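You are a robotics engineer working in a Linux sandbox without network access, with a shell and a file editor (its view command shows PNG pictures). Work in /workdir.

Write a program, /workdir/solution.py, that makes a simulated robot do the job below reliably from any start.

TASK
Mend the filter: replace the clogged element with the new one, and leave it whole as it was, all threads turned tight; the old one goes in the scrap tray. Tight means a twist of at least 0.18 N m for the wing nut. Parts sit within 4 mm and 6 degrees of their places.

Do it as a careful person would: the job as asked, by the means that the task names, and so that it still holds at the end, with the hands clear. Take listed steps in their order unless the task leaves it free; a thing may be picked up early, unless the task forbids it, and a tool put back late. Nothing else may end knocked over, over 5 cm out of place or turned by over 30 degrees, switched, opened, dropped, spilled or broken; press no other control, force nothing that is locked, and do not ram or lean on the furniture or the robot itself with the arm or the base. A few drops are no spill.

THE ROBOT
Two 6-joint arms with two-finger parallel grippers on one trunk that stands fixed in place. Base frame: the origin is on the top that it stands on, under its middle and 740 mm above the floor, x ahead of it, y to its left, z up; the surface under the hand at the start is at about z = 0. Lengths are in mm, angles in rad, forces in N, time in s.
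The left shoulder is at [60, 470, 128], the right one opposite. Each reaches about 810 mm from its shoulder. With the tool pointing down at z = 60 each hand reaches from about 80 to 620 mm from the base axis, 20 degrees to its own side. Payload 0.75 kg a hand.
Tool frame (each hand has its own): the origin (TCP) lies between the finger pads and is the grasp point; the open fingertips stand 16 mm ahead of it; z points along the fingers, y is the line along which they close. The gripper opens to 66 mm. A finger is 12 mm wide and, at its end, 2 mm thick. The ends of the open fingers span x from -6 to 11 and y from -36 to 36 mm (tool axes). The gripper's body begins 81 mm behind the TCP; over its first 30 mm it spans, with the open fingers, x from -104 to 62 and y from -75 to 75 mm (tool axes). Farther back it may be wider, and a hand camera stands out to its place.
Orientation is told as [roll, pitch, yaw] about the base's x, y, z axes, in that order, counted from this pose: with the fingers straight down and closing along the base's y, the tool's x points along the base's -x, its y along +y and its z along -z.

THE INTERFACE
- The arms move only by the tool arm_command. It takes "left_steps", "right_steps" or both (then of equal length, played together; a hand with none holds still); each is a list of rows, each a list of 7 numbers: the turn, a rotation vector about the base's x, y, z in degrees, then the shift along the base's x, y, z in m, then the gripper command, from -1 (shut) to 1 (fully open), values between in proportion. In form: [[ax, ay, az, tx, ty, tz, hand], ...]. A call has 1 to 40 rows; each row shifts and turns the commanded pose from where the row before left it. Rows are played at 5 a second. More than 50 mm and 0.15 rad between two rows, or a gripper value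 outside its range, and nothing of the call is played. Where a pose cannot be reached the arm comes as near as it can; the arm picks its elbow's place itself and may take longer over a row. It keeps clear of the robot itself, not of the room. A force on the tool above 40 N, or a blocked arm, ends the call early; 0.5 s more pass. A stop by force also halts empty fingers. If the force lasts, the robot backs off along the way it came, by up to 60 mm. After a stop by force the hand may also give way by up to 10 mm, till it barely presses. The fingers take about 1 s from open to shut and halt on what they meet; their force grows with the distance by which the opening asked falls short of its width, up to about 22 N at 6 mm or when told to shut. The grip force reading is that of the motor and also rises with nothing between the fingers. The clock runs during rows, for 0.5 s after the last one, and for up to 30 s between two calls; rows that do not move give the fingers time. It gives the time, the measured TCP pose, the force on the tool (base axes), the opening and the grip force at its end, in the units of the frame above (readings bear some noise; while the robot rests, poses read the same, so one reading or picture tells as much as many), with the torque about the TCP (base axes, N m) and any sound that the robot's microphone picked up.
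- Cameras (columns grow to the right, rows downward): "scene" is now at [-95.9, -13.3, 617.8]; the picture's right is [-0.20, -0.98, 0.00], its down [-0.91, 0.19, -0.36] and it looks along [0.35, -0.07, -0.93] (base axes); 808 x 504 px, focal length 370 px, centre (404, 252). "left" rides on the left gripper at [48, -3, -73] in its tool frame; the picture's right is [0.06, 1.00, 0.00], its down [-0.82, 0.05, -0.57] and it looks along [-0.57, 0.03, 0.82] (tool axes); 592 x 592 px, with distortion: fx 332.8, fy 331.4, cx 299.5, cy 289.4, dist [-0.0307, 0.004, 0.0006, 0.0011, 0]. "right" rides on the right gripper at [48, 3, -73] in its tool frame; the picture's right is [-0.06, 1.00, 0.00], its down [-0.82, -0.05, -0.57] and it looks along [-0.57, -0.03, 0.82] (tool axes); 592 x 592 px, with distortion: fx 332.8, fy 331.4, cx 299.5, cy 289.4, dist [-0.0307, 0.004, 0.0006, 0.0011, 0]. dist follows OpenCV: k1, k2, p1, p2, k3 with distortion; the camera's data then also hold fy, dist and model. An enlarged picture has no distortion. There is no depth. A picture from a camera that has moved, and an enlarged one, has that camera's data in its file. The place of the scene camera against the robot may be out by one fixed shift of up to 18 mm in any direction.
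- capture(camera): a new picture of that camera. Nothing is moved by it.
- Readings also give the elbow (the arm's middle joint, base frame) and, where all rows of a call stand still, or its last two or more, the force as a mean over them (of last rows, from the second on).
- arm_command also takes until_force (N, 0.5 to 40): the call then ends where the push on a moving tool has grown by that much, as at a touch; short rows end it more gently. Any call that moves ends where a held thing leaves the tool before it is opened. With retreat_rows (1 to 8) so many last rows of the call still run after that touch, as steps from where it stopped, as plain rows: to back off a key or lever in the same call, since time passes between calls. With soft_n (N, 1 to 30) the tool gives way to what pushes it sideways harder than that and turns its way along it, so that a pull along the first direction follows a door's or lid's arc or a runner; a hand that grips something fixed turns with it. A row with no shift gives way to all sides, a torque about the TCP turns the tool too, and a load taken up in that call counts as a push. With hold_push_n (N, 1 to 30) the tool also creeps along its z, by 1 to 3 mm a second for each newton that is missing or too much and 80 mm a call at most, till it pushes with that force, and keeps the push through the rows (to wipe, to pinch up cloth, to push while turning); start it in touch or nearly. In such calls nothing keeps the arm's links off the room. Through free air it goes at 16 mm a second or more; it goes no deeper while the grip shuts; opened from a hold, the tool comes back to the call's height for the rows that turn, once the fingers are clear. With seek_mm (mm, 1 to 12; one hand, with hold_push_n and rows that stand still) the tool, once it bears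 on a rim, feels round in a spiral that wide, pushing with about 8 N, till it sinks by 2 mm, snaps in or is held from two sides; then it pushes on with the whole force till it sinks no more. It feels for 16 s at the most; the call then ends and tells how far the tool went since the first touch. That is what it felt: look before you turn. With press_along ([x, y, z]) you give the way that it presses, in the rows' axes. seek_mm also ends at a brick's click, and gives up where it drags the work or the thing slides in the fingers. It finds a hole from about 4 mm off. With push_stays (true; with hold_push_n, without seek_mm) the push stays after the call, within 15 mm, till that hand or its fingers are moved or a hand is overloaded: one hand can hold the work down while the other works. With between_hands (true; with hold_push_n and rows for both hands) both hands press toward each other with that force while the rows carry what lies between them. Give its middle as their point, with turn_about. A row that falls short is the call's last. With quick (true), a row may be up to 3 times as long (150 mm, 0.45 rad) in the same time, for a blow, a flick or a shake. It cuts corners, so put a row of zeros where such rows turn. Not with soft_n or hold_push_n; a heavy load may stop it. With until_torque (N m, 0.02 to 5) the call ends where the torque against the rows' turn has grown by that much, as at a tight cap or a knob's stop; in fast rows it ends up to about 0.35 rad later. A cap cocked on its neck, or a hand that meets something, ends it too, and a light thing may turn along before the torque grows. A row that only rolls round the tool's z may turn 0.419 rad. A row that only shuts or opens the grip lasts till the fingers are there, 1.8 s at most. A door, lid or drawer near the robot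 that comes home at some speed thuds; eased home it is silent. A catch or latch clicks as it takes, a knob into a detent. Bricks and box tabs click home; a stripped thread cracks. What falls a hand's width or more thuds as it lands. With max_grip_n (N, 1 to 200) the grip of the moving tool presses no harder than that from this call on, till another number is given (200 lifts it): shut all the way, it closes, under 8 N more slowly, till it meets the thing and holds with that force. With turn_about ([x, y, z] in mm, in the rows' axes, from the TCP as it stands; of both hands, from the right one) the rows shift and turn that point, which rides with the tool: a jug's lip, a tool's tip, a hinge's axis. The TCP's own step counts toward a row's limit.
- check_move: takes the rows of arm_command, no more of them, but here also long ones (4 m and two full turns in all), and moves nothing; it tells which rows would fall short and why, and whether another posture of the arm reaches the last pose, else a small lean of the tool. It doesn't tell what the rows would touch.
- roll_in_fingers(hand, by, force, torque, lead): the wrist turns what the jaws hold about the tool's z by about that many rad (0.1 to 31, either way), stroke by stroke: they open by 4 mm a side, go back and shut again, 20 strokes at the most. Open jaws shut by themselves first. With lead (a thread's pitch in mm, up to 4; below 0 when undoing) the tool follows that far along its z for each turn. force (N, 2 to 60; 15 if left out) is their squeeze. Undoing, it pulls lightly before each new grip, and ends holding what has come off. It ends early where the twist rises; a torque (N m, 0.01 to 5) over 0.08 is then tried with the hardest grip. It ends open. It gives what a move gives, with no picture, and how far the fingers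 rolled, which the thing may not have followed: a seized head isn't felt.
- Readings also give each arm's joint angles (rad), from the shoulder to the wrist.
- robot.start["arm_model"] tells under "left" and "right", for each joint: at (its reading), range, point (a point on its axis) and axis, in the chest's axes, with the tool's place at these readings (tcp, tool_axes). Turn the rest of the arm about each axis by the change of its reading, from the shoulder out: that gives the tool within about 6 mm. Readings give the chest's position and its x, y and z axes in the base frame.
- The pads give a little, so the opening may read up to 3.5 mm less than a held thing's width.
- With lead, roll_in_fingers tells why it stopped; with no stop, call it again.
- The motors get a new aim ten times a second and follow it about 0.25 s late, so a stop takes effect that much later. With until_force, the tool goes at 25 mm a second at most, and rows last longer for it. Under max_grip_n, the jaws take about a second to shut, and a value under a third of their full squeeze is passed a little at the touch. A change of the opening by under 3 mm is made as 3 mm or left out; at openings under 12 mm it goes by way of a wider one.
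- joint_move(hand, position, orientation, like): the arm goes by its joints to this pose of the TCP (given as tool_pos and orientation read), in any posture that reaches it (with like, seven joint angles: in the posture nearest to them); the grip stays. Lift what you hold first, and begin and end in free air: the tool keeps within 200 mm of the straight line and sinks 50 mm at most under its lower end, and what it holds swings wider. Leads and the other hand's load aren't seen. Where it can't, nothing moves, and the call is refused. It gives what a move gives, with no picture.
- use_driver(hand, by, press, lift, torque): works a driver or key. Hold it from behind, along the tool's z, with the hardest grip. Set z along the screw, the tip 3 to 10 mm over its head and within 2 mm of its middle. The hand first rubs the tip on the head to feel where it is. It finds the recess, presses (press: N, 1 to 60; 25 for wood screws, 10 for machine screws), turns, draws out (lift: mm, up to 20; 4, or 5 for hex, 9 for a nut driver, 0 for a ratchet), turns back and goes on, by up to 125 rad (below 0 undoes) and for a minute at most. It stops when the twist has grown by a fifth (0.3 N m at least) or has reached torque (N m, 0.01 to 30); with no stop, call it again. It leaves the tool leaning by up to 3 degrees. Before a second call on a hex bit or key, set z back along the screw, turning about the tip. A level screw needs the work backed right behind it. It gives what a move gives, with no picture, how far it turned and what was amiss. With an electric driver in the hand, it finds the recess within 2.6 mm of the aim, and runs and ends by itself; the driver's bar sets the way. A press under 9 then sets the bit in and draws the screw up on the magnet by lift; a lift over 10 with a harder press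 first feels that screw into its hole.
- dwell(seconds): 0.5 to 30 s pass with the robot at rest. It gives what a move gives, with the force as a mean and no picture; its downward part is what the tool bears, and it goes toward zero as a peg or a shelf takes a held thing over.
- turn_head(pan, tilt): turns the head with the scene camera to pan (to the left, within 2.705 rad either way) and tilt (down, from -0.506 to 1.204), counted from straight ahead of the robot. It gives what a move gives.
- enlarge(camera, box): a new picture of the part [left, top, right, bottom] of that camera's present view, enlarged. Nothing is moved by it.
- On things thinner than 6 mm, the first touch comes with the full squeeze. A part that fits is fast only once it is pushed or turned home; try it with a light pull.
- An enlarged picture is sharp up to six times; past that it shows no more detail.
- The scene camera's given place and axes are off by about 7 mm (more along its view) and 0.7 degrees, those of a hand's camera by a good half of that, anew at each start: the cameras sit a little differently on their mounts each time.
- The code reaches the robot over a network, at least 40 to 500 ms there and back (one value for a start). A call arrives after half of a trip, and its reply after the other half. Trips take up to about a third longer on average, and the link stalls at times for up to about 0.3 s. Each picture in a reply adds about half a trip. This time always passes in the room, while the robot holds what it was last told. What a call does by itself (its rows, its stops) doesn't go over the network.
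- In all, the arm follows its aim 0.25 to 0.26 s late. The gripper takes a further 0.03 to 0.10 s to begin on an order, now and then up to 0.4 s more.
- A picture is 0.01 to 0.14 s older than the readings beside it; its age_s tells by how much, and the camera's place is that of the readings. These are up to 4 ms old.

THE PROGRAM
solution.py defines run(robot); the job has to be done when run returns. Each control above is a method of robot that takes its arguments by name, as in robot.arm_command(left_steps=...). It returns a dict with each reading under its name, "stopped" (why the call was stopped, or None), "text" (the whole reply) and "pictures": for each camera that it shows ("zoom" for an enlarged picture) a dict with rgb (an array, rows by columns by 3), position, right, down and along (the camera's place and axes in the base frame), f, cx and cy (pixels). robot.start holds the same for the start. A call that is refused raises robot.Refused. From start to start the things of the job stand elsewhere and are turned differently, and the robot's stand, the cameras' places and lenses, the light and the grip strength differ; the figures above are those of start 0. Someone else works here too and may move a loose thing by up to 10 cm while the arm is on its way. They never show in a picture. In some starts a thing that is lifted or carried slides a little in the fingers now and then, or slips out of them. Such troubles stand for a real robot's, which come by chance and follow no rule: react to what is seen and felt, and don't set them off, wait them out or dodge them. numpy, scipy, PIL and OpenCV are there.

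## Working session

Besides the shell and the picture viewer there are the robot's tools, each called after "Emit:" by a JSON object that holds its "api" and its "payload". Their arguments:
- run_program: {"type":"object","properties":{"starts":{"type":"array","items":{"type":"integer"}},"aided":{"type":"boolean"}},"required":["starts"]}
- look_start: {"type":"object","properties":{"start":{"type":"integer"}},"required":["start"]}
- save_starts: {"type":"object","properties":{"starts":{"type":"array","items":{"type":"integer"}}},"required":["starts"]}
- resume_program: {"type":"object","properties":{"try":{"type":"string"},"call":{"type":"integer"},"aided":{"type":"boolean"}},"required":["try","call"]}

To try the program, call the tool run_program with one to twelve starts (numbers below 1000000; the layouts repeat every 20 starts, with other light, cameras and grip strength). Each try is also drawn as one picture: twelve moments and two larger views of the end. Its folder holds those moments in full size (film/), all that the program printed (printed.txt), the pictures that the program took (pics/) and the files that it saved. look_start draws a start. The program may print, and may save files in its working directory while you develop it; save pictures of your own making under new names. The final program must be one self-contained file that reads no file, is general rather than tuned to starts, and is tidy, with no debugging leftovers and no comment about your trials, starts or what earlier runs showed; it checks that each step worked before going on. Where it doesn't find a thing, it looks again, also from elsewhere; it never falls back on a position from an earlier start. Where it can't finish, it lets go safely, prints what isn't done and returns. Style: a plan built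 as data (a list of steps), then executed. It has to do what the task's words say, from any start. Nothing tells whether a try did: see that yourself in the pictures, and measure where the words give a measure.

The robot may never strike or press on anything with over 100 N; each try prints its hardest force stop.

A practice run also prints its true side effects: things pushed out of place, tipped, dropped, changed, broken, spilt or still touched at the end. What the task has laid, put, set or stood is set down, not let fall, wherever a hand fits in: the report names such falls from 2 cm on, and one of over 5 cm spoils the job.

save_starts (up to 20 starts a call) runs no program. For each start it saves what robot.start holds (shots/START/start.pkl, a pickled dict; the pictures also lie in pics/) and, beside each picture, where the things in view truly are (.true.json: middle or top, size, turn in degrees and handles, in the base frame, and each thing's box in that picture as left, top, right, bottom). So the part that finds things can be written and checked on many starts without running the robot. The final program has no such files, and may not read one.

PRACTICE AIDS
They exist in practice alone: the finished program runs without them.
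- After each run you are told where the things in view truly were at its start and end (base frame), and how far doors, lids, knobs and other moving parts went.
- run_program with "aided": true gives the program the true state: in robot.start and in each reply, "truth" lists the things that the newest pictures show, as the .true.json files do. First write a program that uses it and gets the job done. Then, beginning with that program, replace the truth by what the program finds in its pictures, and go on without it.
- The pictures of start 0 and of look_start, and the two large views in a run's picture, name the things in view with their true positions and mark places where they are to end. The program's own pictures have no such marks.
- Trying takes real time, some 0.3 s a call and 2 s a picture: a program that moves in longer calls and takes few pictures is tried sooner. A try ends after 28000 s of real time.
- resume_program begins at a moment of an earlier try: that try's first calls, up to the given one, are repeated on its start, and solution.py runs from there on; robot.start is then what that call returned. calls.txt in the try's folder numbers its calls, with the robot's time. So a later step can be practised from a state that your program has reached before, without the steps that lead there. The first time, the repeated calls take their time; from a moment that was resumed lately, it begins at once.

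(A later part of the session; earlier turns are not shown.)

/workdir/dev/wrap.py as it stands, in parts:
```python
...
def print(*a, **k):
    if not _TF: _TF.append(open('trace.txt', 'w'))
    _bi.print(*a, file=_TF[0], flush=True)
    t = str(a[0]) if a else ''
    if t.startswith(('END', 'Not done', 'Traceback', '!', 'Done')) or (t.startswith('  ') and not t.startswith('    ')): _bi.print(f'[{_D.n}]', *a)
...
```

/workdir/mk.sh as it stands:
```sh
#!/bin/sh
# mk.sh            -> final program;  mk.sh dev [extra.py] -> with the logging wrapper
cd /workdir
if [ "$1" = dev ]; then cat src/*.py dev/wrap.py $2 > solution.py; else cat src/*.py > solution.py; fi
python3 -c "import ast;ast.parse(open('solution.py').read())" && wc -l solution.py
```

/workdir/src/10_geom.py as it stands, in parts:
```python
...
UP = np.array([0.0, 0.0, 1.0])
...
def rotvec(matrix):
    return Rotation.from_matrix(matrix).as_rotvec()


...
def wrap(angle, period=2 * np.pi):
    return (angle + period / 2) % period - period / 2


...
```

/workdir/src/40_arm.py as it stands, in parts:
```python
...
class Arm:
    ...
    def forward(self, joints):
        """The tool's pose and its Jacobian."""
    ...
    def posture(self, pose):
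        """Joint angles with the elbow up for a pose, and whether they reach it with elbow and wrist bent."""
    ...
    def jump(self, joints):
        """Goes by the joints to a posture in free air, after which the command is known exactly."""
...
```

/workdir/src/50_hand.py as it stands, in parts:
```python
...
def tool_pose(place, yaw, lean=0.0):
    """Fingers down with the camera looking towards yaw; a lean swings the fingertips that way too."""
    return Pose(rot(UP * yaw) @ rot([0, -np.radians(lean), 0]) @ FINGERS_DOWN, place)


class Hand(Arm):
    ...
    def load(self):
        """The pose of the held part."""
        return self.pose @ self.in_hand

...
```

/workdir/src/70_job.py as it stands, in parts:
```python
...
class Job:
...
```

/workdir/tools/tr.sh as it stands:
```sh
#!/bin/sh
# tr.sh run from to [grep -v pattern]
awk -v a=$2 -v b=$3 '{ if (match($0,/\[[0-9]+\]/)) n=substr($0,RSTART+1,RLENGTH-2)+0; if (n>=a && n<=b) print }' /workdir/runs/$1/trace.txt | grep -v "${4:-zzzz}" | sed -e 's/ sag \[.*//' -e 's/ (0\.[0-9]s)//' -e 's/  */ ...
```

```bash
cd /workdir && grep -n "landing\|out of reach\|meet" runs/019_start3/trace.txt | cut -c1-420 | head -20; python3 - <<'E'
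import pickle,numpy as np
s=pickle.load(open('shots/0/start.pkl','rb'))
print(s.keys())
print(s['text'][:3000] if 'text' in s else '')
E
```

```text
207:    landing {'onward': True} (array([-20., 140.,   0.]), 0, -135)
210:    landing {'onward': True} (array([-20., 140.,   0.]), 0, -135)
213:    landing {'onward': True} (array([-20., 140.,   0.]), 0, -135)
216:    landing {'onward': True} (array([-20., 140.,   0.]), 0, -135)
219:    landing {'onward': True} (array([-20., 140.,   0.]), 0, -135)
222:    landing {'onward': True} (array([-20., 140.,   0.]), 0, -135)
225:    landing {'onward': True} (array([-20., 140.,   0.]), 0, -135)
228:    landing {'onward': True} (array([-20., 140.,   0.]), 0, -135)
233:    landing {'onward': True} (array([-20., 140.,   0.]), 0, -135)
236:    landing {'onward': True} (array([-20., 140.,   0.]), 0, -135)
239:    landing {'onward': True} (array([-20., 140.,   0.]), 0, -135)
242:    landing {'onward': True} (array([-20., 140.,   0.]), 0, -135)
245:    landing {'onward': True} (array([-20., 140.,   0.]), 0, -135)
248:    landing {'onward': True} (array([-20., 140.,   0.]), 0, -135)
251:    landing {'onward': True} (array([-20., 140.,   0.]), 0, -135)
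254:    landing {'onward': True} (array([-20., 140.,   0.]), 0, -135)
dict_keys(['stopped', 'text', 't', 'left_tool_pos', 'left_orientation', 'left_contact_force', 'left_moment', 'left_opening', 'left_gripper_force', 'left_joint angles', 'left_elbow', 'right_tool_pos', 'right_orientation', 'right_contact_force', 'right_moment', 'right_opening', 'right_gripper_force', 'right_joint angles', 'right_elbow', 'chest position', 'chest axes', 'head pan, tilt', 'pictures', 'arm_model'])
t: 0.0
left_tool_pos: [300.7, 469.1, 352.7]
left_orientation: [0.002, 0.017, 0.0]
left_contact_force: [-0.3, 0.0, 0.9]
left_moment: [0.01, -0.01, 0.03]
left_opening: 65.9
left_gripper_force: 0.1
left_joint angles: [0.005, -0.297, 0.0, 1.456, -0.002, 2.0, 0.002]
left_elbow: [29.2, 469.9, 432.0]
right_tool_pos: [281.5, -309.9, 358.4]
right_orientation: [-0.01, 0.014, 0.003]
right_contact_force: [0.7, 1.4, -0.1]
right_moment: [-0.03, -0.02, 0.01]
right_opening: 65.9
right_gripper_force: 0.1
right_joint angles: [0.627, -0.185, 0.0, 1.33, 0.0, 2.014, 0.623]
right_elbow: [62.8, -467.9, 434.1]
chest position: [-0.2, -0.1, 128.0]
chest axes: [[1.0, 0.0, 0.0], [0.0, 1.0, 0.0], [0.0, 0.0, 1.0]]
head pan, tilt: [-0.206, 1.201]
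```

View /workdir/start0/pics/000_scene.png

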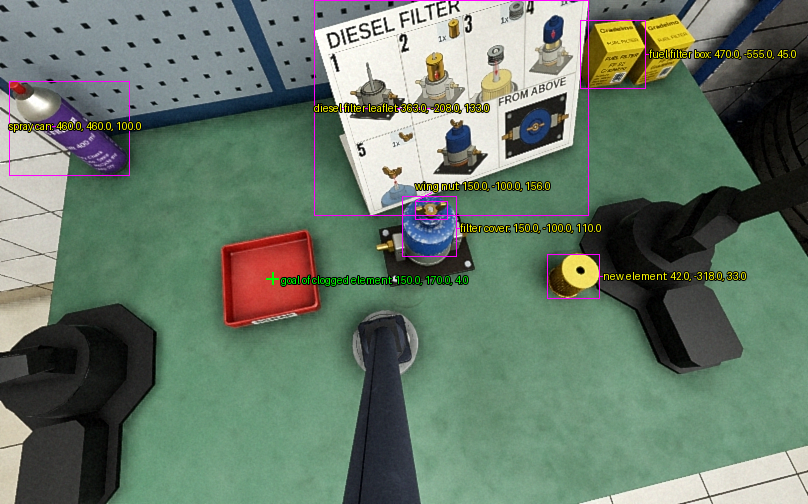

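```bash
cd /workdir && sed -n 205,216p runs/019_start3/trace.txt | cut -c1-600; cat > dev/x_body.py <<'E'

def dev_run(robot):
    job = Job(robot)
    hand = job.hands[1]
    out = []
    def probe(start, goal):
        # long row from the present command to start, then short rows on to the goal
        pass
    for z in (20, 100, 200, 300):
        hand.jump(hand.posture(tool_pose([200, 330, 330], -0.6))[0])
        here = hand.forward(hand.command)[0]
        for ang in (20, 50, 90, 120):
            for rel in (0, 90, 180, 270):
                d = np.array([np.cos(np.radians(ang)), np.sin(np.radians(ang)), 0])
                yaw = wrap(np.radians(ang + 180 + rel))
                j, ok = hand.posture(tool_pose(d * 260 + UP * z, yaw))
                if not ok: continue
                poses = [here] + [hand.forward(hand.command + (j - hand.command) * s)[0] for s in (1/3, 2/3, 1)] + [tool_pose(d * r + UP * z, yaw) for r in range(250, 0, -10)]
                rows = [[float(x) for x in (*np.degrees(rotvec(b.R @ a.R.T)), *((b.p - a.p) / 1000), 1.0)] for a, b in zip(poses, poses[1:])]
                try:
                    r = robot.check_move(left_steps=rows)
                    print('    probe', z, ang, rel, r['text'][:700].replace('\n', ' | '))
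                except Exception as e:
                    print('    probe', z, ang, rel, 'ERR', e)
E
sh mk.sh dev dev/x_body.py
```

```text
    [187] 282s see_load wing nut share 0.53 moved [-2.2  0.   0.8] at [-1.7  0.  19.2] tilt [-0.4  0. ] yaw -89 TRUE[187] [149.0, 0.0] z[170.0, 194.0] yaw83.0 tilt0 (0.1s)
    [187] 282s see_load wing nut share 0.53 moved [-2.1 -0.   0.5] at [-1.1 -0.  18.8] tilt [-2.9  0.1] yaw -89 TRUE[187] [149.0, 0.0] z[170.0, 194.0] yaw83.0 tilt0 (0.3s)
    landing {'onward': True} (array([-20., 140.,   0.]), 0, -135)
    [188] STOP None | [] [39.0, 90.5, 177.5] [-0.6, -6.5, 0.5] [0.01, 0.04, 0.12]
  the hand met something on its way
    landing {'onward': True} (array([-20., 140.,   0.]), 0, -135)
    [189] STOP None | [] [28.6, 99.2, 171.8] [-0.1, -6.4, 1.8] [0.04, -0.06, 0.06]
  the hand met something on its way
    landing {'onward': True} (array([-20., 140.,   0.]), 0, -135)
    [190] STOP None | [] [17.9, 107.4, 164.2] [0.1, -7.0, 0.6] [0.02, -0.05, 0.04]
  the hand met something on its way
    landing {'onward': True} (array([-20., 140.,   0.]), 0, -135)
1779 solution.py
```

Emit:
{"api": "run_program", "payload": {"starts": [3]}}

```text
start 3: the program ran to its end; ended at 15 s after 64 calls; force stops 0; side effects: none; picture: runs/020_start3/film.png
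truly, at the start (base frame, mm): new element middle [151.0, -200.0, 33.0], turned -95.0 degrees; filter cover middle [150.0, 0.0, 110.0], turned -90.0 degrees; wing nut middle [150.0, 0.0, 156.0], turned -90.0 degrees; scrap tray top [150.0, 270.0, 4.0], turned -90.0 degrees; diesel filter leaflet middle [374.0, 65.0, 133.0], turned -80.0 degrees; scrap tray middle [150.0, 270.0, 15.0], turned -90.0 degrees
truly, at the end (base frame, mm): new element middle [151.0, -200.0, 33.0], turned -95.0 degrees; filter cover middle [150.0, 0.0, 110.0], turned -90.0 degrees; wing nut middle [150.0, 0.0, 156.0], turned -90.0 degrees; scrap tray top [150.0, 270.0, 4.0], turned -90.0 degrees; diesel filter leaflet middle [374.0, 65.0, 133.0], turned -80.0 degrees; scrap tray middle [150.0, 270.0, 15.0], turned -90.0 degrees; spray can middle [460.0, 560.0, 100.0], turned -90.0 degrees
[64] END calls 64 sim 12.1 real 18 cpu 0
```

```bash
cd /workdir && cut -c1-330 runs/020_start3/trace.txt | head -70
```

```text
    probe 20 20 0 left hand would fall short: row 18, 19, 20, 21, 22, 23, 24, 25, 26, 27, 28 (row 18: the arm would meet the robot's body; short by 12.0 mm and 0.0 rad; no clear posture reaches the last pose from here)
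    probe 20 20 90 left hand would fall short: row 19, 20, 21, 22, 23, 24, 25, 26, 27, 28 (row 19: the arm would meet the robot's body; short by 7.0 mm and 0.0 rad; no clear posture reaches the last pose from here)
    probe 20 20 180 left hand would fall short: row 21, 22, 23, 24, 25, 26, 27, 28 (row 21: the arm would meet the robot's body; short by 6.0 mm and 0.0 rad; no clear posture reaches the last pose from here)
    probe 20 50 0 left hand would fall short: row 17, 18, 19, 20, 21, 22, 23, 24, 25, 26, 27, 28 (row 17: the arm would meet the robot's body; short by 7.0 mm and 0.0 rad; no clear posture reaches the last pose from here)
    probe 20 50 90 left hand would fall short: row 19, 20, 21, 22, 23, 24, 25, 26, 27, 28 (row 19: the arm would meet the robot's body; short by 7.0 mm and 0.0 rad; no clear posture reaches the last pose from here)
    probe 20 50 180 left hand would fall short: row 21, 22, 23, 24, 25, 26, 27, 28 (row 21: the arm would meet the robot's body; short by 11.0 mm and 0.0 rad; no clear posture reaches the last pose from here)
    probe 20 50 270 left hand would fall short: row 19, 20, 21, 22, 23, 24, 25, 26, 27, 28 (row 19: the arm would meet the robot's body; short by 7.0 mm and 0.0 rad; no clear posture reaches the last pose from here)
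    probe 20 90 0 left hand would fall short: row 16, 17, 18, 19, 20, 21, 22, 23, 24, 25, 26, 27, 28 (row 16: the arm would meet the robot's body; short by 5.0 mm and 0.0 rad; no clear posture reaches the last pose from here)
    probe 20 90 90 left hand would fall short: row 19, 20, 21, 22, 23, 24, 25, 26, 27, 28 (row 19: the arm would meet the robot's body; short by 6.0 mm and 0.0 rad; no clear posture reaches the last pose from here)
    probe 20 90 180 left hand would fall short: row 21, 22, 23, 24, 25, 26, 27, 28 (row 21: the arm would meet the robot's body; short by 6.0 mm and 0.0 rad; no clear posture reaches the last pose from here)
    probe 20 90 270 left hand would fall short: row 19, 20, 21, 22, 23, 24, 25, 26, 27, 28 (row 19: the arm would meet the robot's body; short by 6.0 mm and 0.0 rad; no clear posture reaches the last pose from here)
    probe 20 120 0 left hand would fall short: row 16, 17, 18, 19, 20, 21, 22, 23, 24, 25, 26, 27, 28 (row 16: the arm would meet the robot's body; short by 13.0 mm and 0.0 rad; no clear posture reaches the last pose from here)
    probe 20 120 90 left hand would fall short: row 19, 20, 21, 22, 23, 24, 25, 26, 27, 28 (row 19: the arm would meet the robot's body; short by 8.0 mm and 0.0 rad; no clear posture reaches the last pose from here)
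    probe 20 120 180 left hand would fall short: row 21, 22, 23, 24, 25, 26, 27, 28 (row 21: the arm would meet the robot's body; short by 9.0 mm and 0.0 rad; no clear posture reaches the last pose from here)
    probe 20 120 270 left hand would fall short: row 19, 20, 21, 22, 23, 24, 25, 26, 27, 28 (row 19: the arm would meet the robot's body; short by 7.0 mm and 0.0 rad; no clear posture reaches the last pose from here)
    probe 100 20 0 left hand would fall short: row 20, 21, 22, 23, 24, 25, 26, 27, 28 (row 20: the arm would meet the robot's body; short by 8.0 mm and 0.0 rad; no clear posture reaches the last pose from here)
    probe 100 20 90 left hand would fall short: row 23, 24, 25, 26, 27, 28 (row 23: the arm would meet the robot's body; short by 12.0 mm and 0.0 rad; no clear posture reaches the last pose from here)
    probe 100 20 180 left hand would fall short: row 24, 25, 26, 27, 28 (row 24: the arm would meet the robot's body; short by 5.0 mm and 0.0 rad; no clear posture reaches the last pose from here)
    probe 100 50 0 left hand would fall short: row 19, 20, 21, 22, 23, 24, 25, 26, 27, 28 (row 19: the arm would meet the robot's body; short by 4.0 mm and 0.0 rad; no clear posture reaches the last pose from here)
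    probe 100 50 90 left hand would fall short: row 22, 23, 24, 25, 26, 27, 28 (row 22: the arm would meet the robot's body; short by 7.0 mm and 0.0 rad; no clear posture reaches the last pose from here)
    probe 100 50 180 left hand would fall short: row 25, 26, 27, 28 (row 25: the arm would meet the robot's body; short by 11.0 mm and 0.0 rad; no clear posture reaches the last pose from here)
    probe 100 50 270 left hand would fall short: row 22, 23, 24, 25, 26, 27, 28 (row 22: the arm would meet the robot's body; short by 9.0 mm and 0.0 rad; no clear posture reaches the last pose from here)
    probe 100 90 0 left hand would fall short: row 18, 19, 20, 21, 22, 23, 24, 25, 26, 27, 28 (row 18: the arm would meet the robot's body; short by 8.0 mm and 0.0 rad; no clear posture reaches the last pose from here)
    probe 100 90 90 left hand would fall short: row 21, 22, 23, 24, 25, 26, 27, 28 (row 21: the arm would meet the robot's body; short by 11.0 mm and 0.0 rad; no clear posture reaches the last pose from here)
    probe 100 90 180 left hand would fall short: row 25, 26, 27, 28 (row 25: the arm would meet the robot's body; short by 8.0 mm and 0.0 rad; no clear posture reaches the last pose from here)
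    probe 100 90 270 left hand would fall short: row 21, 22, 23, 24, 25, 26, 27, 28 (row 21: the arm would meet the robot's body; short by 13.0 mm and 0.0 rad; no clear posture reaches the last pose from here)
    probe 100 120 0 left hand would fall short: row 15, 16, 17, 18, 19, 20, 21, 22, 23, 24, 25, 26, 27, 28 (row 15: the arm would meet the robot's body; short by 6.0 mm and 0.0 rad; no clear posture reaches the last pose from here)
    probe 100 120 90 left hand would fall short: row 19, 20, 21, 22, 23, 24, 25, 26, 27, 28 (row 19: the arm would meet the robot's body; short by 7.0 mm and 0.0 rad; no clear posture reaches the last pose from here)
    probe 100 120 180 left hand would fall short: row 22, 23, 24, 25, 26, 27, 28 (row 22: the arm would meet the robot's body; short by 7.0 mm and 0.0 rad; no clear posture reaches the last pose from here)
    probe 100 120 270 left hand would fall short: row 19, 20, 21, 22, 23, 24, 25, 26, 27, 28 (row 19: the arm would meet the robot's body; short by 11.0 mm and 0.0 rad; no clear posture reaches the last pose from here)
    probe 200 20 0 left hand would fall short: row 23, 24, 25, 26, 27, 28 (row 23: the arm would meet the robot's body; short by 4.0 mm and 0.0 rad; no clear posture reaches the last pose from here; it does with the tool turned by [0.105, 0.244, 0.0] rad about the base axes)
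    probe 200 20 90 left hand would fall short: row 26, 27, 28 (row 26: the arm would meet the robot's body; short by 8.0 mm and 0.0 rad; no clear posture reaches the last pose from here)
    probe 200 20 180 left hand would fall short: row 28 (row 28: the arm would meet the robot's body; short by 5.0 mm and 0.0 rad; no clear posture reaches the last pose from here; it does with the tool turned by [-0.244, 0.105, 0.0] rad about the base axes)
    probe 200 50 0 left hand would fall short: row 28 (row 28: the arm would meet the robot's body; short by 5.0 mm and 0.0 rad; no clear posture reaches the last pose from here; it does with the tool turned by [-0.192, 0.175, 0.0] rad about the base axes)
    probe 200 50 90 left hand would fall short: row 25, 26, 27, 28 (row 25: the arm would meet the robot's body; short by 4.0 mm and 0.0 rad; no clear posture reaches the last pose from here)
    probe 200 50 180 left hand would fall short: row 28 (row 28: the arm would meet the robot's body; short by 6.0 mm and 0.0 rad; no clear posture reaches the last pose from here; it does with the tool turned by [-0.017, 0.262, 0.0] rad about the base axes)
    probe 200 50 270 left hand would fall short: row 26, 27, 28 (row 26: the arm would meet the robot's body; short by 12.0 mm and 0.0 rad; no clear posture reaches the last pose from here; it does with the tool turned by [-0.017, 0.262, 0.0] rad about the base axes)
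    probe 200 90 0 left hand would fall short: row 25, 26, 27, 28 (row 25: the arm would meet the robot's body; short by 6.0 mm and 0.0 rad; no clear posture reaches the last pose from here)
    probe 200 90 90 left hand would fall short: row 26, 27, 28 (row 26: the arm would meet the robot's body; short by 11.0 mm and 0.0 rad; no clear posture reaches the last pose from here; it does with the tool turned by [-0.192, 0.192, 0.0] rad about the base axes)
    probe 200 90 180 left hand would fall short: row 25, 26, 27, 28 (row 25: the arm would meet the robot's body; short by 8.0 mm and 0.0 rad; no clear posture reaches the last pose from here)
    probe 200 90 270 left hand would fall short: row 25, 26, 27, 28 (row 25: the arm would meet the robot's body; short by 4.0 mm and 0.0 rad; no clear posture reaches the last pose from here; it does with the tool turned by [-0.524, 0.0, 0.0] rad about the base axes)
    probe 200 120 0 left hand would fall short: row 22, 23, 24, 25, 26, 27, 28 (row 22: the arm would meet the robot's body; short by 11.0 mm and 0.0 rad; no clear posture reaches the last pose from here)
    probe 200 120 90 left hand would fall short: row 20, 21, 22, 23, 24, 25, 26, 27, 28 (row 20: the arm would meet the robot's body; short by 6.0 mm and 0.0 rad; no clear posture reaches the last pose from here; it does with the tool turned by [-0.14, 0.227, 0.0] rad about the base axes)
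    probe 200 120 180 left hand would fall short: row 22, 23, 24, 25, 26, 27, 28 (row 22: the arm would meet the robot's body; short by 6.0 mm and 0.0 rad; no clear posture reaches the last pose from here)
    probe 200 120 270 left hand would fall short: row 20, 21, 22, 23, 24, 25, 26, 27, 28 (row 20: the arm would meet the robot's body; short by 4.0 mm and 0.0 rad; no clear posture reaches the last pose from here; it does with the tool turned by [0.07, 0.244, 0.0] rad about the base axes)
    probe 300 20 0 left hand would fall short: row 27, 28 (row 27: the arm would meet the robot's body; short by 4.0 mm and 0.0 rad; no clear posture reaches the last pose from here; it does with the tool turned by [-0.244, 0.105, 0.0] rad about the base axes)
    probe 300 20 90 every row is in reach
    probe 300 20 180 every row is in reach
    probe 300 50 0 every row is in reach
    probe 300 50 90 every row is in reach
    probe 300 50 180 every row is in reach
    probe 300 50 270 every row is in reach
    probe 300 90 0 left hand would fall short: row 27, 28 (row 27: the arm would meet the robot's body; short by 8.0 mm and 0.0 rad; no clear posture reaches the last pose from here; it does with the tool turned by [-0.262, 0.0, 0.0] rad about the base axes)
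    probe 300 90 90 every row is in reach
    probe 300 90 180 left hand would fall short: row 27, 28 (row 27: the arm would meet the robot's body; short by 6.0 mm and 0.0 rad; no clear posture reaches the last pose from here; it does with the tool turned by [-0.262, 0.0, 0.0] rad about the base axes)
    probe 300 90 270 left hand would fall short: row 25, 26, 27, 28 (row 25: the arm would meet the robot's body; short by 4.0 mm and 0.0 rad; no clear posture reaches the last pose from here; it does with the tool turned by [-0.192, 0.192, 0.0] rad about the base axes)
    probe 300 120 0 left hand would fall short: row 21, 22, 23, 24, 25, 26, 27, 28 (row 21: the arm would meet the robot's body; short by 8.0 mm and 0.0 rad; no clear posture reaches the last pose from here; it does with the tool turned by [-0.244, 0.07, 0.0] rad about the base axes)
    probe 300 120 90 every row is in reach
    probe 300 120 180 left hand would fall short: row 21, 22, 23, 24, 25, 26, 27, 28 (row 21: the arm would meet the robot's body; short by 5.0 mm and 0.0 rad; no clear posture reaches the last pose from here; it does with the tool turned by [-0.244, 0.07, 0.0] rad about the base axes)
    probe 300 120 270 left hand would fall short: row 20, 21, 22, 23, 24, 25, 26, 27, 28 (row 20: the arm would meet the robot's body; short by 10.0 mm and 0.0 rad; no clear posture reaches the last pose from here; it does with the tool turned by [-0.506, 0.14, 0.0] rad about the base axes)
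END calls 64 sim 12.1 real 18 cpu 0
```

```bash
cd /workdir && grep -n "left the tool" runs/01[4-9]_*/trace.txt | cut -c1-260; python3 - <<'E'
import pickle,glob
for run in ['019_start4','019_start2']:
    L=pickle.load(open(f'runs/{run}/log.pkl','rb'))
    for i,r in enumerate(L):
        if r.get('stopped') and 'left the tool' in r['stopped']:
            print(run,r['n'],r['text'][:1500])
            k=[k for k in r['args'] if 'steps' in k][0]
            import numpy as np
            print(np.round(np.array(r['args'][k])*[1,1,1,1000,1000,1000,1],1))
            for q in L[i-1:i+8]:
                for t in q.get('truth') or []:
                    if 'cover' in t['name']: print(q['n'],t)
E
```

```text
runs/015_start7/trace.txt:169:    [152] STOP stopped in row 12 (left hand): the held thing left the tool; the commanded pose is now the measured one | ['heard: thud'] [135.8, 141.9, 102.1] [2.0, -0.6, 3.1] [0.03, 0.05, -0.04]
runs/017_start10/trace.txt:149:    [133] STOP stopped in row 5 (right hand): the held thing left the tool; the commanded pose is now the measured one | [] [252.7, -51.2, 181.4] [0.6, 2.1, 1.4] [-0.08, -0.01, -0.04]
runs/017_start12/trace.txt:341:    [335] STOP stopped in row 5 (right hand): the held thing left the tool; the commanded pose is now the measured one | [] [207.9, -137.5, 165.4] [-0.5, -0.1, 0.2] [-0.02, 0.03, -0.02]
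runs/017_start8/trace.txt:410:    [384] STOP stopped in row 19 (left hand): the held thing left the tool; the commanded pose is now the measured one | [] [308.5, 112.5, 166.7] [1.6, -1.6, 1.4] [0.06, 0.11, -0.03]
runs/017_start9/trace.txt:109:    [107] STOP stopped in row 3 (right hand): the held thing left the tool; the commanded pose is now the measured one | [] [231.2, -24.2, 204.0] [-1.0, -1.4, -0.4] [-0.02, -0.04, -0.05]
runs/019_start2/trace.txt:156:    [134] STOP stopped in row 5 (left hand): the held thing left the tool; the commanded pose is now the measured one | [] [251.4, 100.2, 180.3] [-0.9, 1.4, -0.2] [-0.09, 0.01, 0.04]
runs/019_start4/trace.txt:164:    [151] STOP stopped in row 20 (left hand): the held thing left the tool; the commanded pose is now the measured one | ['heard: thud'] [39.4, 205.3, 153.4] [-0.2, -0.9, 3.3] [0.05, -0.01, 0.07]
019_start4 151 t: 271.9
left_tool_pos: [39.4, 205.3, 153.4]
left_orientation: [-0.056, -0.063, -1.573]
left_contact_force: [-0.2, -0.9, 3.3]
left_moment: [0.05, -0.01, 0.07]
left_opening: 0.0
left_gripper_force: 6.0
left_joint angles: [1.607, -0.318, 0.0, 2.154, 0.056, 1.241, 0.016]
left_elbow: [61.3, 506.9, 431.7]
right_tool_pos: [207.2, -433.5, 352.7]
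right_orientation: [-0.009, -0.014, 0.787]
right_contact_force: [0.3, -0.3, -0.2]
right_moment: [-0.03, 0.01, 0.03]
right_opening: 66.0
right_gripper_force: 0.1
right_joint angles: [0.244, -0.585, 0.0, 1.665, -0.002, 2.047, -0.545]
right_elbow: [-53.2, -498.1, 411.1]
left joints allow a turn about the tool's z of: [2.967, -2.967]
chest position: [0.1, 0.1, 127.9]
chest axes: [[1.0, 0.0, 0.0], [0.0, 1.0, 0.0], [0.0, 0.0, 1.0]]
head pan, tilt: [0.002, 1.0]
heard: thud
stopped in row 20 (left hand): the held thing left the tool; the commanded pose is now the measured one
[[  0.3   0.1   0.4  -0.1   0.5  10.8  -1. ]
 [ -0.7  -0.3  -1.7 -15.1  16.8   8.   -1. ]
 [ -0.1   0.1  -0.9 -12.5  13.   -0.5  -1. ]
 [ -0.    0.   -0.9 -12.3  13.1  -0.5  -1. ]
 [ -0.1   0.1  -0.9 -12.6  13.   -0.5  -1. ]
 [ -0.    0.   -0.9 -12.3  13.1  -0.5  -1. ]
 [ -0.    0.2  -0.2 -12.6  13.   -0.5  -1. ]
 [ -0.    0.   -0.9 -12.3  13.1  -1.3  -1. ]
 [ -0.    0.1  -0.9 -12.5  13.   -1.3  -1. ]
 [ -0.    0.   -0.7  -8.    8.  -22.4  -1. ]
 [ -0.    0.1  -0.6  -8.3   7.9 -22.3  -1. ]
 [ -0.   -0.   -0.6  -8.1   8.  -22.4  -1. ]
 [ -0.    0.   -0.9 -12.4  12.9  -5.9  -1. ]
 [ -0.    0.1  -0.9 -12.6  12.9  -5.8  -1. ]
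 [ -0.    0.1  -0.9 -12.5  12.9  -5.1  -1. ]
 [ -0.   -0.1  -1.  -12.   12.9  -5.1  -1. ]
 [  0.1   0.1  -0.9 -12.5  13.5  -0.5  -1. ]
 [ -0.    0.1  -0.9 -12.5  13.1  -0.4  -1. ]
 [  1.3  -0.2  -0.7   0.1  -1.6 -19.2  -1. ]
 [  0.    0.    0.    0.    0.    0.   -1. ]]
150 {'name': 'filter cover', 'centre': [249.0, -2.0, 201.0], 'size': [78.0, 78.0, 68.0], 'yaw': -88.0, 'tilt': 0, 'foot_top_z': [167.0, 235.0]}
151 {'name': 'filter cover', 'centre': [-7.0, 334.0, 35.0], 'size': [78.0, 78.0, 68.0], 'yaw': 154.0, 'tilt': 177, 'foot_top_z': [-2.0, 72.0]}
019_start2 134 t: 185.2
left_tool_pos: [251.4, 100.2, 180.3]
left_orientation: [0.056, 0.002, -1.07]
left_contact_force: [-0.9, 1.4, -0.2]
left_moment: [-0.09, 0.01, 0.04]
left_opening: 0.0
left_gripper_force: 19.7
left_joint angles: [1.121, 0.202, 0.0, 1.468, -0.056, 1.477, 0.054]
left_elbow: [112.2, 363.0, 409.9]
right_tool_pos: [207.0, -433.7, 353.5]
right_orientation: [-0.016, -0.005, 1.487]
right_contact_force: [-0.3, 0.0, 0.3]
right_moment: [0.02, 0.0, -0.01]
right_opening: 66.0
right_gripper_force: 0.0
right_joint angles: [0.243, -0.585, 0.0, 1.663, -0.002, 2.047, -1.244]
right_elbow: [-52.9, -498.0, 410.8]
left joints allow a turn about the tool's z of: [2.967, -2.967]
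chest position: [-0.1, 0.1, 128.0]
chest axes: [[1.0, 0.0, 0.0], [0.0, 1.0, 0.0], [0.0, 0.0, 1.0]]
head pan, tilt: [0.0, 1.0]
stopped in row 5 (left hand): the held thing left the tool; the commanded pose is now the measured one
[[-2.  -1.   0.2  0.9 -1.8 21.8 -1. ]
 [ 0.  -0.   0.  -0.1  0.3  6.7 -1. ]
 [ 0.  -0.   0.  -0.1  0.3  6.7 -1. ]
 [ 0.  -0.   0.  -0.1  0.3  6.7 -1. ]
 [ 0.  -0.   0.  -0.1  0.3  6.7 -1. ]
 [ 0.  -0.   0.  -0.1  0.3  6.7 -1. ]
 [ 0.  -0.   0.  -0.1  0.3  6.7 -1. ]
 [ 0.  -0.   0.  -0.1  0.3  6.7 -1. ]
 [ 0.   0.   0.  -0.1  0.3  6.5 -1. ]
 [-0.   0.  -0.  -0.2  0.3  6.7 -1. ]
 [-0.  -0.  -0.  -0.2  0.4  6.9 -1. ]
 [ 1.3  0.7 -0.   1.1 -2.3 -4.2 -1. ]
 [-0.   0.  -0.  -0.1  0.2  6.7 -1. ]
 [-0.   0.  -0.  -0.1  0.2  6.7 -1. ]
 [ 0.   0.   0.   0.   0.   0.  -1. ]]
133 {'name': 'filter cover', 'centre': [250.0, 100.0, 110.0], 'size': [78.0, 78.0, 68.0], 'yaw': -90.0, 'tilt': 0, 'foot_top_z': [76.0, 144.0]}
134 {'name': 'filter cover', 'centre': [250.0, 100.0, 110.0], 'size': [78.0, 78.0, 68.0], 'yaw': -89.0, 'tilt': 0, 'foot_top_z': [76.0, 144.0]}
135 {'name': 'filter cover', 'centre': [250.0, 100.0, 110.0], 'size': [78.0, 78.0, 68.0], 'yaw': -89.0, 'tilt': 0, 'foot_top_z': [76.0, 144.0]}
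136 {'name': 'filter cover', 'centre': [250.0, 100.0, 110.0], 'size': [78.0, 78.0, 68.0], 'yaw': -89.0, 'tilt': 0, 'foot_top_z': [76.0, 144.0]}
137 {'name': 'filter cover', 'centre': [250.0, 100.0, 110.0], 'size': [78.0, 78.0, 68.0], 'yaw': -89.0, 'tilt': 0, 'foot_top_z': [76.0, 144.0]}
138 {'name': 'filter cover', 'centre': [250.0, 100.0, 110.0], 'size': [78.0, 78.0, 68.0], 'yaw': -89.0, 'tilt': 0, 'foot_top_z': [76.0, 144.0]}
139 {'name': 'filter cover', 'centre': [250.0, 100.0, 110.0], 'size': [78.0, 78.0, 68.0], 'yaw': -89.0, 'tilt': 0, 'foot_top_z': [76.0, 144.0]}
140 {'name': 'filter cover', 'centre': [250.0, 100.0, 110.0], 'size': [78.0, 78.0, 68.0], 'yaw': -89.0, 'tilt': 0, 'foot_top_z': [76.0, 144.0]}
141 {'name': 'filter cover', 'centre': [250.0, 100.0, 110.0], 'size': [78.0, 78.0, 68.0], 'yaw': -89.0, 'tilt': 0, 'foot_top_z': [76.0, 144.0]}
```

```bash
cd /workdir && ls runs/019_start4/dbg | awk -F_ '$1>=159' | grep -i "sight\|search_table" | head -80 | tr '\n' ' '; echo; W=200 sh tools/tr.sh 019_start4 330 440 "search_stud\|pin share" | head -70; ls runs/019_start4/pics | tail -30 | tr '\n' ' '
```

```text
0159_061_search_table.jpg 0159_062_search_table.jpg 0160_063_search_table.jpg 0160_064_search_table.jpg 0165_067_search_table.jpg 0165_068_search_table.jpg 0166_069_search_table.jpg 0166_070_search_table.jpg 0167_071_search_table.jpg 0167_072_search_table.jpg 0172_075_search_table.jpg 0172_076_search_table.jpg 0181_081_search_table.jpg 0181_082_search_table.jpg 0208_095_search_table.jpg 0208_096_search_table.jpg 0218_101_search_table.jpg 0218_102_search_table.jpg 0222_105_sight.jpg 0225_107_sight.jpg 0227_109_sight.jpg 0239_114_sight.jpg 0243_115_search_table.jpg 0245_117_sight.jpg 0248_119_sight.jpg 0250_121_sight.jpg 0263_127_sight.jpg 0263_128_sight.jpg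 0263_129_sight.jpg 0265_130_sight.jpg 0265_131_sight.jpg 0265_132_sight.jpg 0270_135_search_table.jpg 0270_136_search_table.jpg 0272_137_sight.jpg 0274_138_sight.jpg 0276_139_sight.jpg 0314_152_sight.jpg 0316_153_sight.jpg 0318_154_sight.jpg 0320_155_sight.jpg 0346_168_sight.jpg 0349_169_sight.jpg 0349_170_sight.jpg 0349_171_sight.jpg 0354_174_search_table.jpg 0354_175_search_table.jpg 0355_176_search_table.jpg 0355_177_search_table.jpg 0360_180_search_table.jpg 0360_181_search_table.jpg 0361_182_search_table.jpg 0361_183_search_table.jpg 0363_184_sight.jpg 0363_185_sight.jpg 0363_186_sight.jpg 0369_189_search_table.jpg 0369_190_search_table.jpg 0370_191_search_table.jpg 0370_192_search_table.jpg 0375_195_search_table.jpg 0375_196_search_table.jpg 0376_197_search_table.jpg 0376_198_search_table.jpg 0378_199_sight.jpg 0378_200_sight.jpg 0378_201_sight.jpg 0384_204_search_table.jpg 0384_205_search_table.jpg 0385_206_search_table.jpg 0385_207_search_table.jpg 0390_210_search_table.jpg 0390_211_search_table.jpg 0391_212_search_table.jpg 0391_213_search_table.jpg 0393_214_sight.jpg 0393_215_sight.jpg 0393_216_sight.jpg 0395_217_sight.jpg 0397_218_sight.jpg 
 [330] 598s pin share 0.92 moved [-0.5 -0.1 -0.8] at [241.9 -6.5 -0.8] tilt [0.1 0. ] yaw 0 
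 [330] 598s see_load spring share 0.69 moved [-0. -0. -0.] at [-0.5 0.3 20.3] tilt [-0.5 0.6] yaw 81 
 [330] 598s see_load spring share 0.76 moved [-0.1 0.3 2.1] at [ 0.3 0.3 20. ] tilt [-6.4 0.1] yaw 81 
 [331] 600s settle miss [ 0.2 -0.3 -0.2] r at [242.9 -7.4 184.1] yaw 76 J6 -0.11 o 27.1 F [ 5.1 11.1 1.5] M [-0.06, 0.03, 0.09] load [242.6 -6.7 163.8] [0.1 0.2] off [-15.5 -3.8 -3.3]
 [332] 600s pin share 0.94 moved [ 0.1 -0.2 -0.2] at [242.6 -6.6 -0.2] tilt [-0. 0.] yaw 0 
 [332] 600s see_load spring share 0.69 moved [ 0.1 -0. -0.1] at [-0.4 0.3 20.2] tilt [-0.6 0.6] yaw 81 
 [332] 600s see_load spring share 0.77 moved [-0.1 0.2 2. ] at [ 0.3 0.3 19.9] tilt [-6.3 -0.1] yaw 81 
 [343] 620s ease_to True miss [0.5 0.4 3.2] r at [243.3 -6.7 125.4] yaw 76 J6 -0.09 o 27.1 F [2.8 9.3 0.8] M [-0.1, -0.05, -0.08] load [243. -5.9 105.2] [-0.1 -0.2] off [-15.6 -3.7 -3.1]
 [344] 622s opening r at [243.1 -7. 124.4] yaw 76 J6 -0.09 o 66.0 F [3.2 8.9 1.6] M [-0.07, -0.01, -0.08] load [242.8 -6.2 104.2] [ 0. -0.2] off [-15.6 -3.7 -3.1]
 [346] 624s pin share 0.93 moved [ 0.1 0.2 -0.3] at [242.8 -6. -0.3] tilt [-0.2 -0.1] yaw 0 
 [346] 624s sight spring share 0.69 moved [ 1.1 -0.3 0.5] at [243.5 -6.6 106.5] tilt [ 0. -0.4] yaw 4 
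put the cover back
=== STEP 8 at call 346, t=624.2
 route cover [-11.3 324.7 0. ] tilt 0 yaw 1 [242.4 -6.4 76. ] ('left', 0, -105)
 [347] 630s cross miss [-7.3 -1.6 5.1] r at [ 187.5 -437.6 352.3] yaw 44 J6 -0.44 o 66.0 F [-0.4 0.9 -3.7] M [0.01, -0.05, -0.11] off [-15.3 -3.7 -2.8]
 [348] 635s cross miss [-0.9 -0. 1. ] l at [-12.3 324.7 124. ] yaw -105 J6 0.11 o 66.0 F [ 0.7 -1.3 3.1] M [0.01, 0.02, -0.03] off [-0.6 -0. -3.4]
 [349] 635s sight cover share 0.28 moved [-10.8 14.3 -0.7] at [-23.8 339.6 -0.7] tilt [ 2.8 -0.9] yaw -0 TRUE[151] [-7.0, 334.0] z[-2.0, 72.0] yaw154.0 tilt177
 [349] 635s sight cover share 0.28 moved [-10.7 14.6 -0.2] at [-23.7 339.8 -0.1] tilt [ 2.7 -1. ] yaw 5 TRUE[151] [-7.0, 334.0] z[-2.0, 72.0] yaw154.0 tilt177
 [349] 635s sight cover share 0.27 moved [-9.3 3.7 3.6] at [-51.1 313.4 41.1] tilt 87 yaw 26 TRUE[151] [-7.0, 334.0] z[-2.0, 72.0] yaw154.0 tilt177
 the cover is not where it was
 [350] 641s cross miss [0.1 1. 0.1] l at [209.6 433.5 346.7] yaw -44 J6 -0.58 o 66.0 F [-2.6 -1.5 -4.7] M [-0.01, -0.07, -0.02] off [-0.6 -0. -3.4]
 [354] 641s search_table cover share 0.35 moved [-1. -5.7 13.2] at [-10.2 324.4 13.2] tilt [-1.1 0.7] yaw -17 TRUE[151] [-7.0, 334.0] z[-2.0, 72.0] yaw154.0 tilt177
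 [354] 641s search_table cover share 0.29 moved [-10.7 10.5 8.4] at [-13.5 295.9 47.5] tilt 90 yaw 85 TRUE[151] [-7.0, 334.0] z[-2.0, 72.0] yaw154.0 tilt177
 [355] 641s search_table cover share 0.05 moved [-9.1 16.1 0.3] at [-111.6 -11.3 0.3] tilt [0. 0.] yaw -1 TRUE[151] [-7.0, 334.0] z[-2.0, 72.0] yaw154.0 tilt177
 [355] 641s search_table cover share 0.23 moved [14.4 -3.6 -0.1] at [-73.4 14.5 39.3] tilt 91 yaw -94 TRUE[151] [-7.0, 334.0] z[-2.0, 72.0] yaw154.0 tilt177
 [360] 647s search_table cover share 0.05 moved [-1.7 1. 1.8] at [-134. 35. 1.8] tilt [0. 0.2] yaw -0 TRUE[151] [-7.0, 334.0] z[-2.0, 72.0] yaw154.0 tilt177
 [360] 647s search_table cover share 0.15 moved [-35.8 2.4 3.2] at [-111.2 30.3 42.2] tilt 90 yaw 172 TRUE[151] [-7.0, 334.0] z[-2.0, 72.0] yaw154.0 tilt177
 [361] 647s search_table cover share 0.73 moved [-20.1 14.8 9.3] at [-11.4 324.7 9.3] tilt [0.1 0. ] yaw 1 TRUE[151] [-7.0, 334.0] z[-2.0, 72.0] yaw154.0 tilt177
 [361] 647s search_table cover share 0.41 moved [-39.6 -8.4 -3.8] at [ -4.8 344.8 35.2] tilt 90 yaw -108 TRUE[151] [-7.0, 334.0] z[-2.0, 72.0] yaw154.0 tilt177
 route cover [-11.3 324.7 0. ] tilt 0 yaw 1 [242.4 -6.4 76. ] ('left', 0, -150)
 [362] 656s cross miss [-0.3 0.6 0.2] l at [-11.7 325.3 123.2] yaw -150 J6 -0.67 o 66.0 F [0. 0.7 2.1] M [0.02, -0.09, 0.04] off [-0.6 -0. -3.4]
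 [363] 656s sight cover share 0.31 moved [-14.1 2.3 15.5] at [-26.9 325.7 15.6] tilt [2.4 2.2] yaw 3 TRUE[151] [-7.0, 334.0] z[-2.0, 72.0] yaw154.0 tilt177
 [363] 656s sight cover share 0.31 moved [-14.1 2.2 15.6] at [-26.9 325.7 15.6] tilt [2.5 2.2] yaw 4 TRUE[151] [-7.0, 334.0] z[-2.0, 72.0] yaw154.0 tilt177
 [363] 656s sight cover share 0.35 moved [-11.6 4.5 1.6] at [-50.1 309.7 34.7] tilt 80 yaw 36 TRUE[151] [-7.0, 334.0] z[-2.0, 72.0] yaw154.0 tilt177
 the cover is not where it was
 [364] 662s cross miss [-1.4 1.5 0. ] l at [208.1 434. 346.6] yaw -45 J6 -0.59 o 66.0 F [-1.3 0. -5.3] M [0.01, -0.06, -0.05] off [-0.6 -0. -3.4]
 [369] 664s search_table cover share 0.36 moved [-1.2 -6.1 14. ] at [-10.3 324. 14. ] tilt [-1.1 0.7] yaw -17 TRUE[151] [-7.0, 334.0] z[-2.0, 72.0] yaw154.0 tilt177
 [369] 664s search_table cover share 0.29 moved [-10.7 10.9 8. ] at [-13.6 296.1 47.1] tilt 90 yaw 84 TRUE[151] [-7.0, 334.0] z[-2.0, 72.0] yaw154.0 tilt177
 [370] 664s search_table cover share 0.06 moved [-8.5 13.6 0.3] at [-113.8 -11.1 0.3] tilt [-0. -0.1] yaw 2 TRUE[151] [-7.0, 334.0] z[-2.0, 72.0] yaw154.0 tilt177
 [370] 664s search_table cover share 0.24 moved [18. -6.2 -1. ] at [-72.6 14.5 38.5] tilt 91 yaw -94 TRUE[151] [-7.0, 334.0] z[-2.0, 72.0] yaw154.0 tilt177
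 [375] 670s search_table cover share 0.04 moved [-0.1 -0.9 1.8] at [-128.9 33.1 1.8] tilt [0. 0.2] yaw 1 TRUE[151] [-7.0, 334.0] z[-2.0, 72.0] yaw154.0 tilt177
 [375] 670s search_table cover share 0.19 moved [-40.7 2.3 3.1] at [-112.7 30.4 42.1] tilt 90 yaw 172 TRUE[151] [-7.0, 334.0] z[-2.0, 72.0] yaw154.0 tilt177
 [376] 670s search_table cover share 0.72 moved [-19.4 14. 9. ] at [-11.4 324.9 9. ] tilt [0.1 0.1] yaw 1 TRUE[151] [-7.0, 334.0] z[-2.0, 72.0] yaw154.0 tilt177
 [376] 670s search_table cover share 0.38 moved [-26.8 27.2 6.6] at [-21.7 295. 45.5] tilt 90 yaw 71 TRUE[151] [-7.0, 334.0] z[-2.0, 72.0] yaw154.0 tilt177
 route cover [-11.3 325. 0. ] tilt 0 yaw 1 [242.4 -6.4 76. ] ('left', 0, -30)
 [377] 679s cross miss [-0.8 0.5 0.7] l at [-12.1 325.5 123.7] yaw -30 J6 1.43 o 66.0 F [ 0.5 -1.1 1.7] M [0.05, 0.01, -0.06] off [-0.6 -0. -3.4]
 [378] 679s sight cover share 0.23 moved [-25.8 4.3 -13.1] at [-41.9 327.7 -12.7] tilt [8.1 2.8] yaw 4 TRUE[151] [-7.0, 334.0] z[-2.0, 72.0] yaw154.0 tilt177
 [378] 679s sight cover share 0.24 moved [-22.2 3.4 -13. ] at [-34.6 326. -12.9] tilt [2. 4.] yaw 4 TRUE[151] [-7.0, 334.0] z[-2.0, 72.0] yaw154.0 tilt177
 [378] 679s sight cover share 0.24 moved [-3.5 9.3 -3.3] at [-37.4 308.9 37.6] tilt 93 yaw 48 TRUE[151] [-7.0, 334.0] z[-2.0, 72.0] yaw154.0 tilt177
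 the cover is not where it was
 [379] 685s cross miss [ 0.8 -0.2 -0.1] l at [210.3 432.3 346.5] yaw -45 J6 -0.58 o 66.0 F [-2.7 0.1 -4.4] M [-0.02, -0.03, 0.03] off [-0.6 -0. -3.4]
 [384] 687s search_table cover share 0.35 moved [-1. -6.3 13.8] at [-10.1 324.1 13.8] tilt [-1.4 0.7] yaw -22 TRUE[151] [-7.0, 334.0] z[-2.0, 72.0] yaw154.0 tilt177
 [384] 687s search_table cover share 0.28 moved [-10.6 10.3 8.5] at [-13.5 295.8 47.6] tilt 90 yaw 85 TRUE[151] [-7.0, 334.0] z[-2.0, 72.0] yaw154.0 tilt177
 [385] 687s search_table cover share 0.05 moved [-9.4 13.2 1.2] at [-111.6 -11.1 1.2] tilt [-0. 0.1] yaw 0 TRUE[151] [-7.0, 334.0] z[-2.0, 72.0] yaw154.0 tilt177
 [385] 687s search_table cover share 0.24 moved [-14.7 -5. 0.7] at [-102.4 16.3 39.8] tilt 90 yaw -94 TRUE[151] [-7.0, 334.0] z[-2.0, 72.0] yaw154.0 tilt177
 [390] 693s search_table cover share 0.05 moved [7.8 4.1 1.4] at [-132.5 34.5 1.4] tilt [0. 0.2] yaw -0 TRUE[151] [-7.0, 334.0] z[-2.0, 72.0] yaw154.0 tilt177
 [390] 693s search_table cover share 0.18 moved [-28.8 5.9 2.6] at [-112.4 30.4 41.7] tilt 90 yaw 172 TRUE[151] [-7.0, 334.0] z[-2.0, 72.0] yaw154.0 tilt177
 [391] 693s search_table cover share 0.73 moved [-19.5 13.8 10.1] at [-11.6 324.1 10.1] tilt [0.1 0.1] yaw 1 TRUE[151] [-7.0, 334.0] z[-2.0, 72.0] yaw154.0 tilt177
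 [391] 693s search_table cover share 0.38 moved [-38.9 -8.8 -4. ] at [ -4.8 344.9 35. ] tilt 90 yaw -108 TRUE[151] [-7.0, 334.0] z[-2.0, 72.0] yaw154.0 tilt177
 route cover [-11.5 324.2 0. ] tilt 0 yaw 1 [242.4 -6.4 76. ] ('left', 0, 150)
 [392] 705s cross miss [0. 0.4 0.5] l at [-11.5 324.6 123.5] yaw 150 J6 -1.72 o 66.0 F [ 1.3 -0.4 2.5] M [-0.01, -0.02, 0.03] off [-0.6 -0. -3.4]
 [393] 705s sight cover share 0.66 moved [-14.7 2.9 24.3] at [-26.9 326.8 24.3] tilt [1.2 0.5] yaw 2 TRUE[151] [-7.0, 334.0] z[-2.0, 72.0] yaw154.0 tilt177
 [393] 705s sight cover share 0.65 moved [-14.7 2.9 24.3] at [-26.9 326.8 24.3] tilt [1.2 0.5] yaw 1 TRUE[151] [-7.0, 334.0] z[-2.0, 72.0] yaw154.0 tilt177
 [393] 705s sight cover share 0.27 moved [-12.6 9.4 6.1] at [-54.2 317.8 43.9] tilt 88 yaw 28 TRUE[151] [-7.0, 334.0] z[-2.0, 72.0] yaw154.0 tilt177
 [394] 708s settle miss [-0.5 -0.4 0.2] l at [-26. 327. 94.2] yaw 150 J6 -1.63 o 66.0 F [ 1.2 -0.9 2.4] M [0.03, -0.05, -0.06] off [ -0.6 -0. -27.7]
 [395] 708s sight cover share 0.62 moved [-1.6 0.4 0.1] at [-27.6 327.4 0.1] tilt [0.9 0.7] yaw 1 TRUE[151] [-7.0, 334.0] z[-2.0, 72.0] yaw154.0 tilt177
 [396] 710s settle miss [-0.1 -0.4 0.4] l at [-26.6 327.8 70.4] yaw 150 J6 -1.63 o 66.0 F [ 1.1 -1.1 2.1] M [0.06, -0.04, -0.04] off [ -0.6 -0. -27.8]
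 [397] 710s sight cover share 0.60 moved [ 0.2 -0.3 -0.8] at [-26.7 327.4 -0.8] tilt [0.7 0.7] yaw 2 TRUE[151] [-7.0, 334.0] z[-2.0, 72.0] yaw154.0 tilt177
 [397] 710s settle miss [-0.7 -0.5 1.3] l at [-26.6 327.8 71.3] yaw 150 J6 -1.63 o 66.0 F [ 1.1 -1.1 2.1] M [0.06, -0.04, -0.04] off [ -0.6 -0. -26.9]
 [398] 713s opening l at [-26.8 328.7 70.1] yaw 150 J6 -1.63 o 0.0 F [ 0.8 -0.4 0.9] M [-0.04, 0.08, -0.03] off [ -0.6 -0. -26.9]
438_zoom.json 438_zoom.png 440_zoom.json 440_zoom.png 442_zoom.json 442_zoom.png 447_zoom.json 447_zoom.png 449_zoom.json 449_zoom.png 451_zoom.json 451_zoom.png 457_zoom.json 457_zoom.png 459_zoom.json 459_zoom.png 461_zoom.json 461_zoom.png 466_zoom.json 466_zoom.png 468_zoom.json 468_zoom.png 470_zoom.json 470_zoom.png 475_zoom.json 475_zoom.png 478_zoom.json 478_zoom.png 480_zoom.json 480_zoom.png 
```

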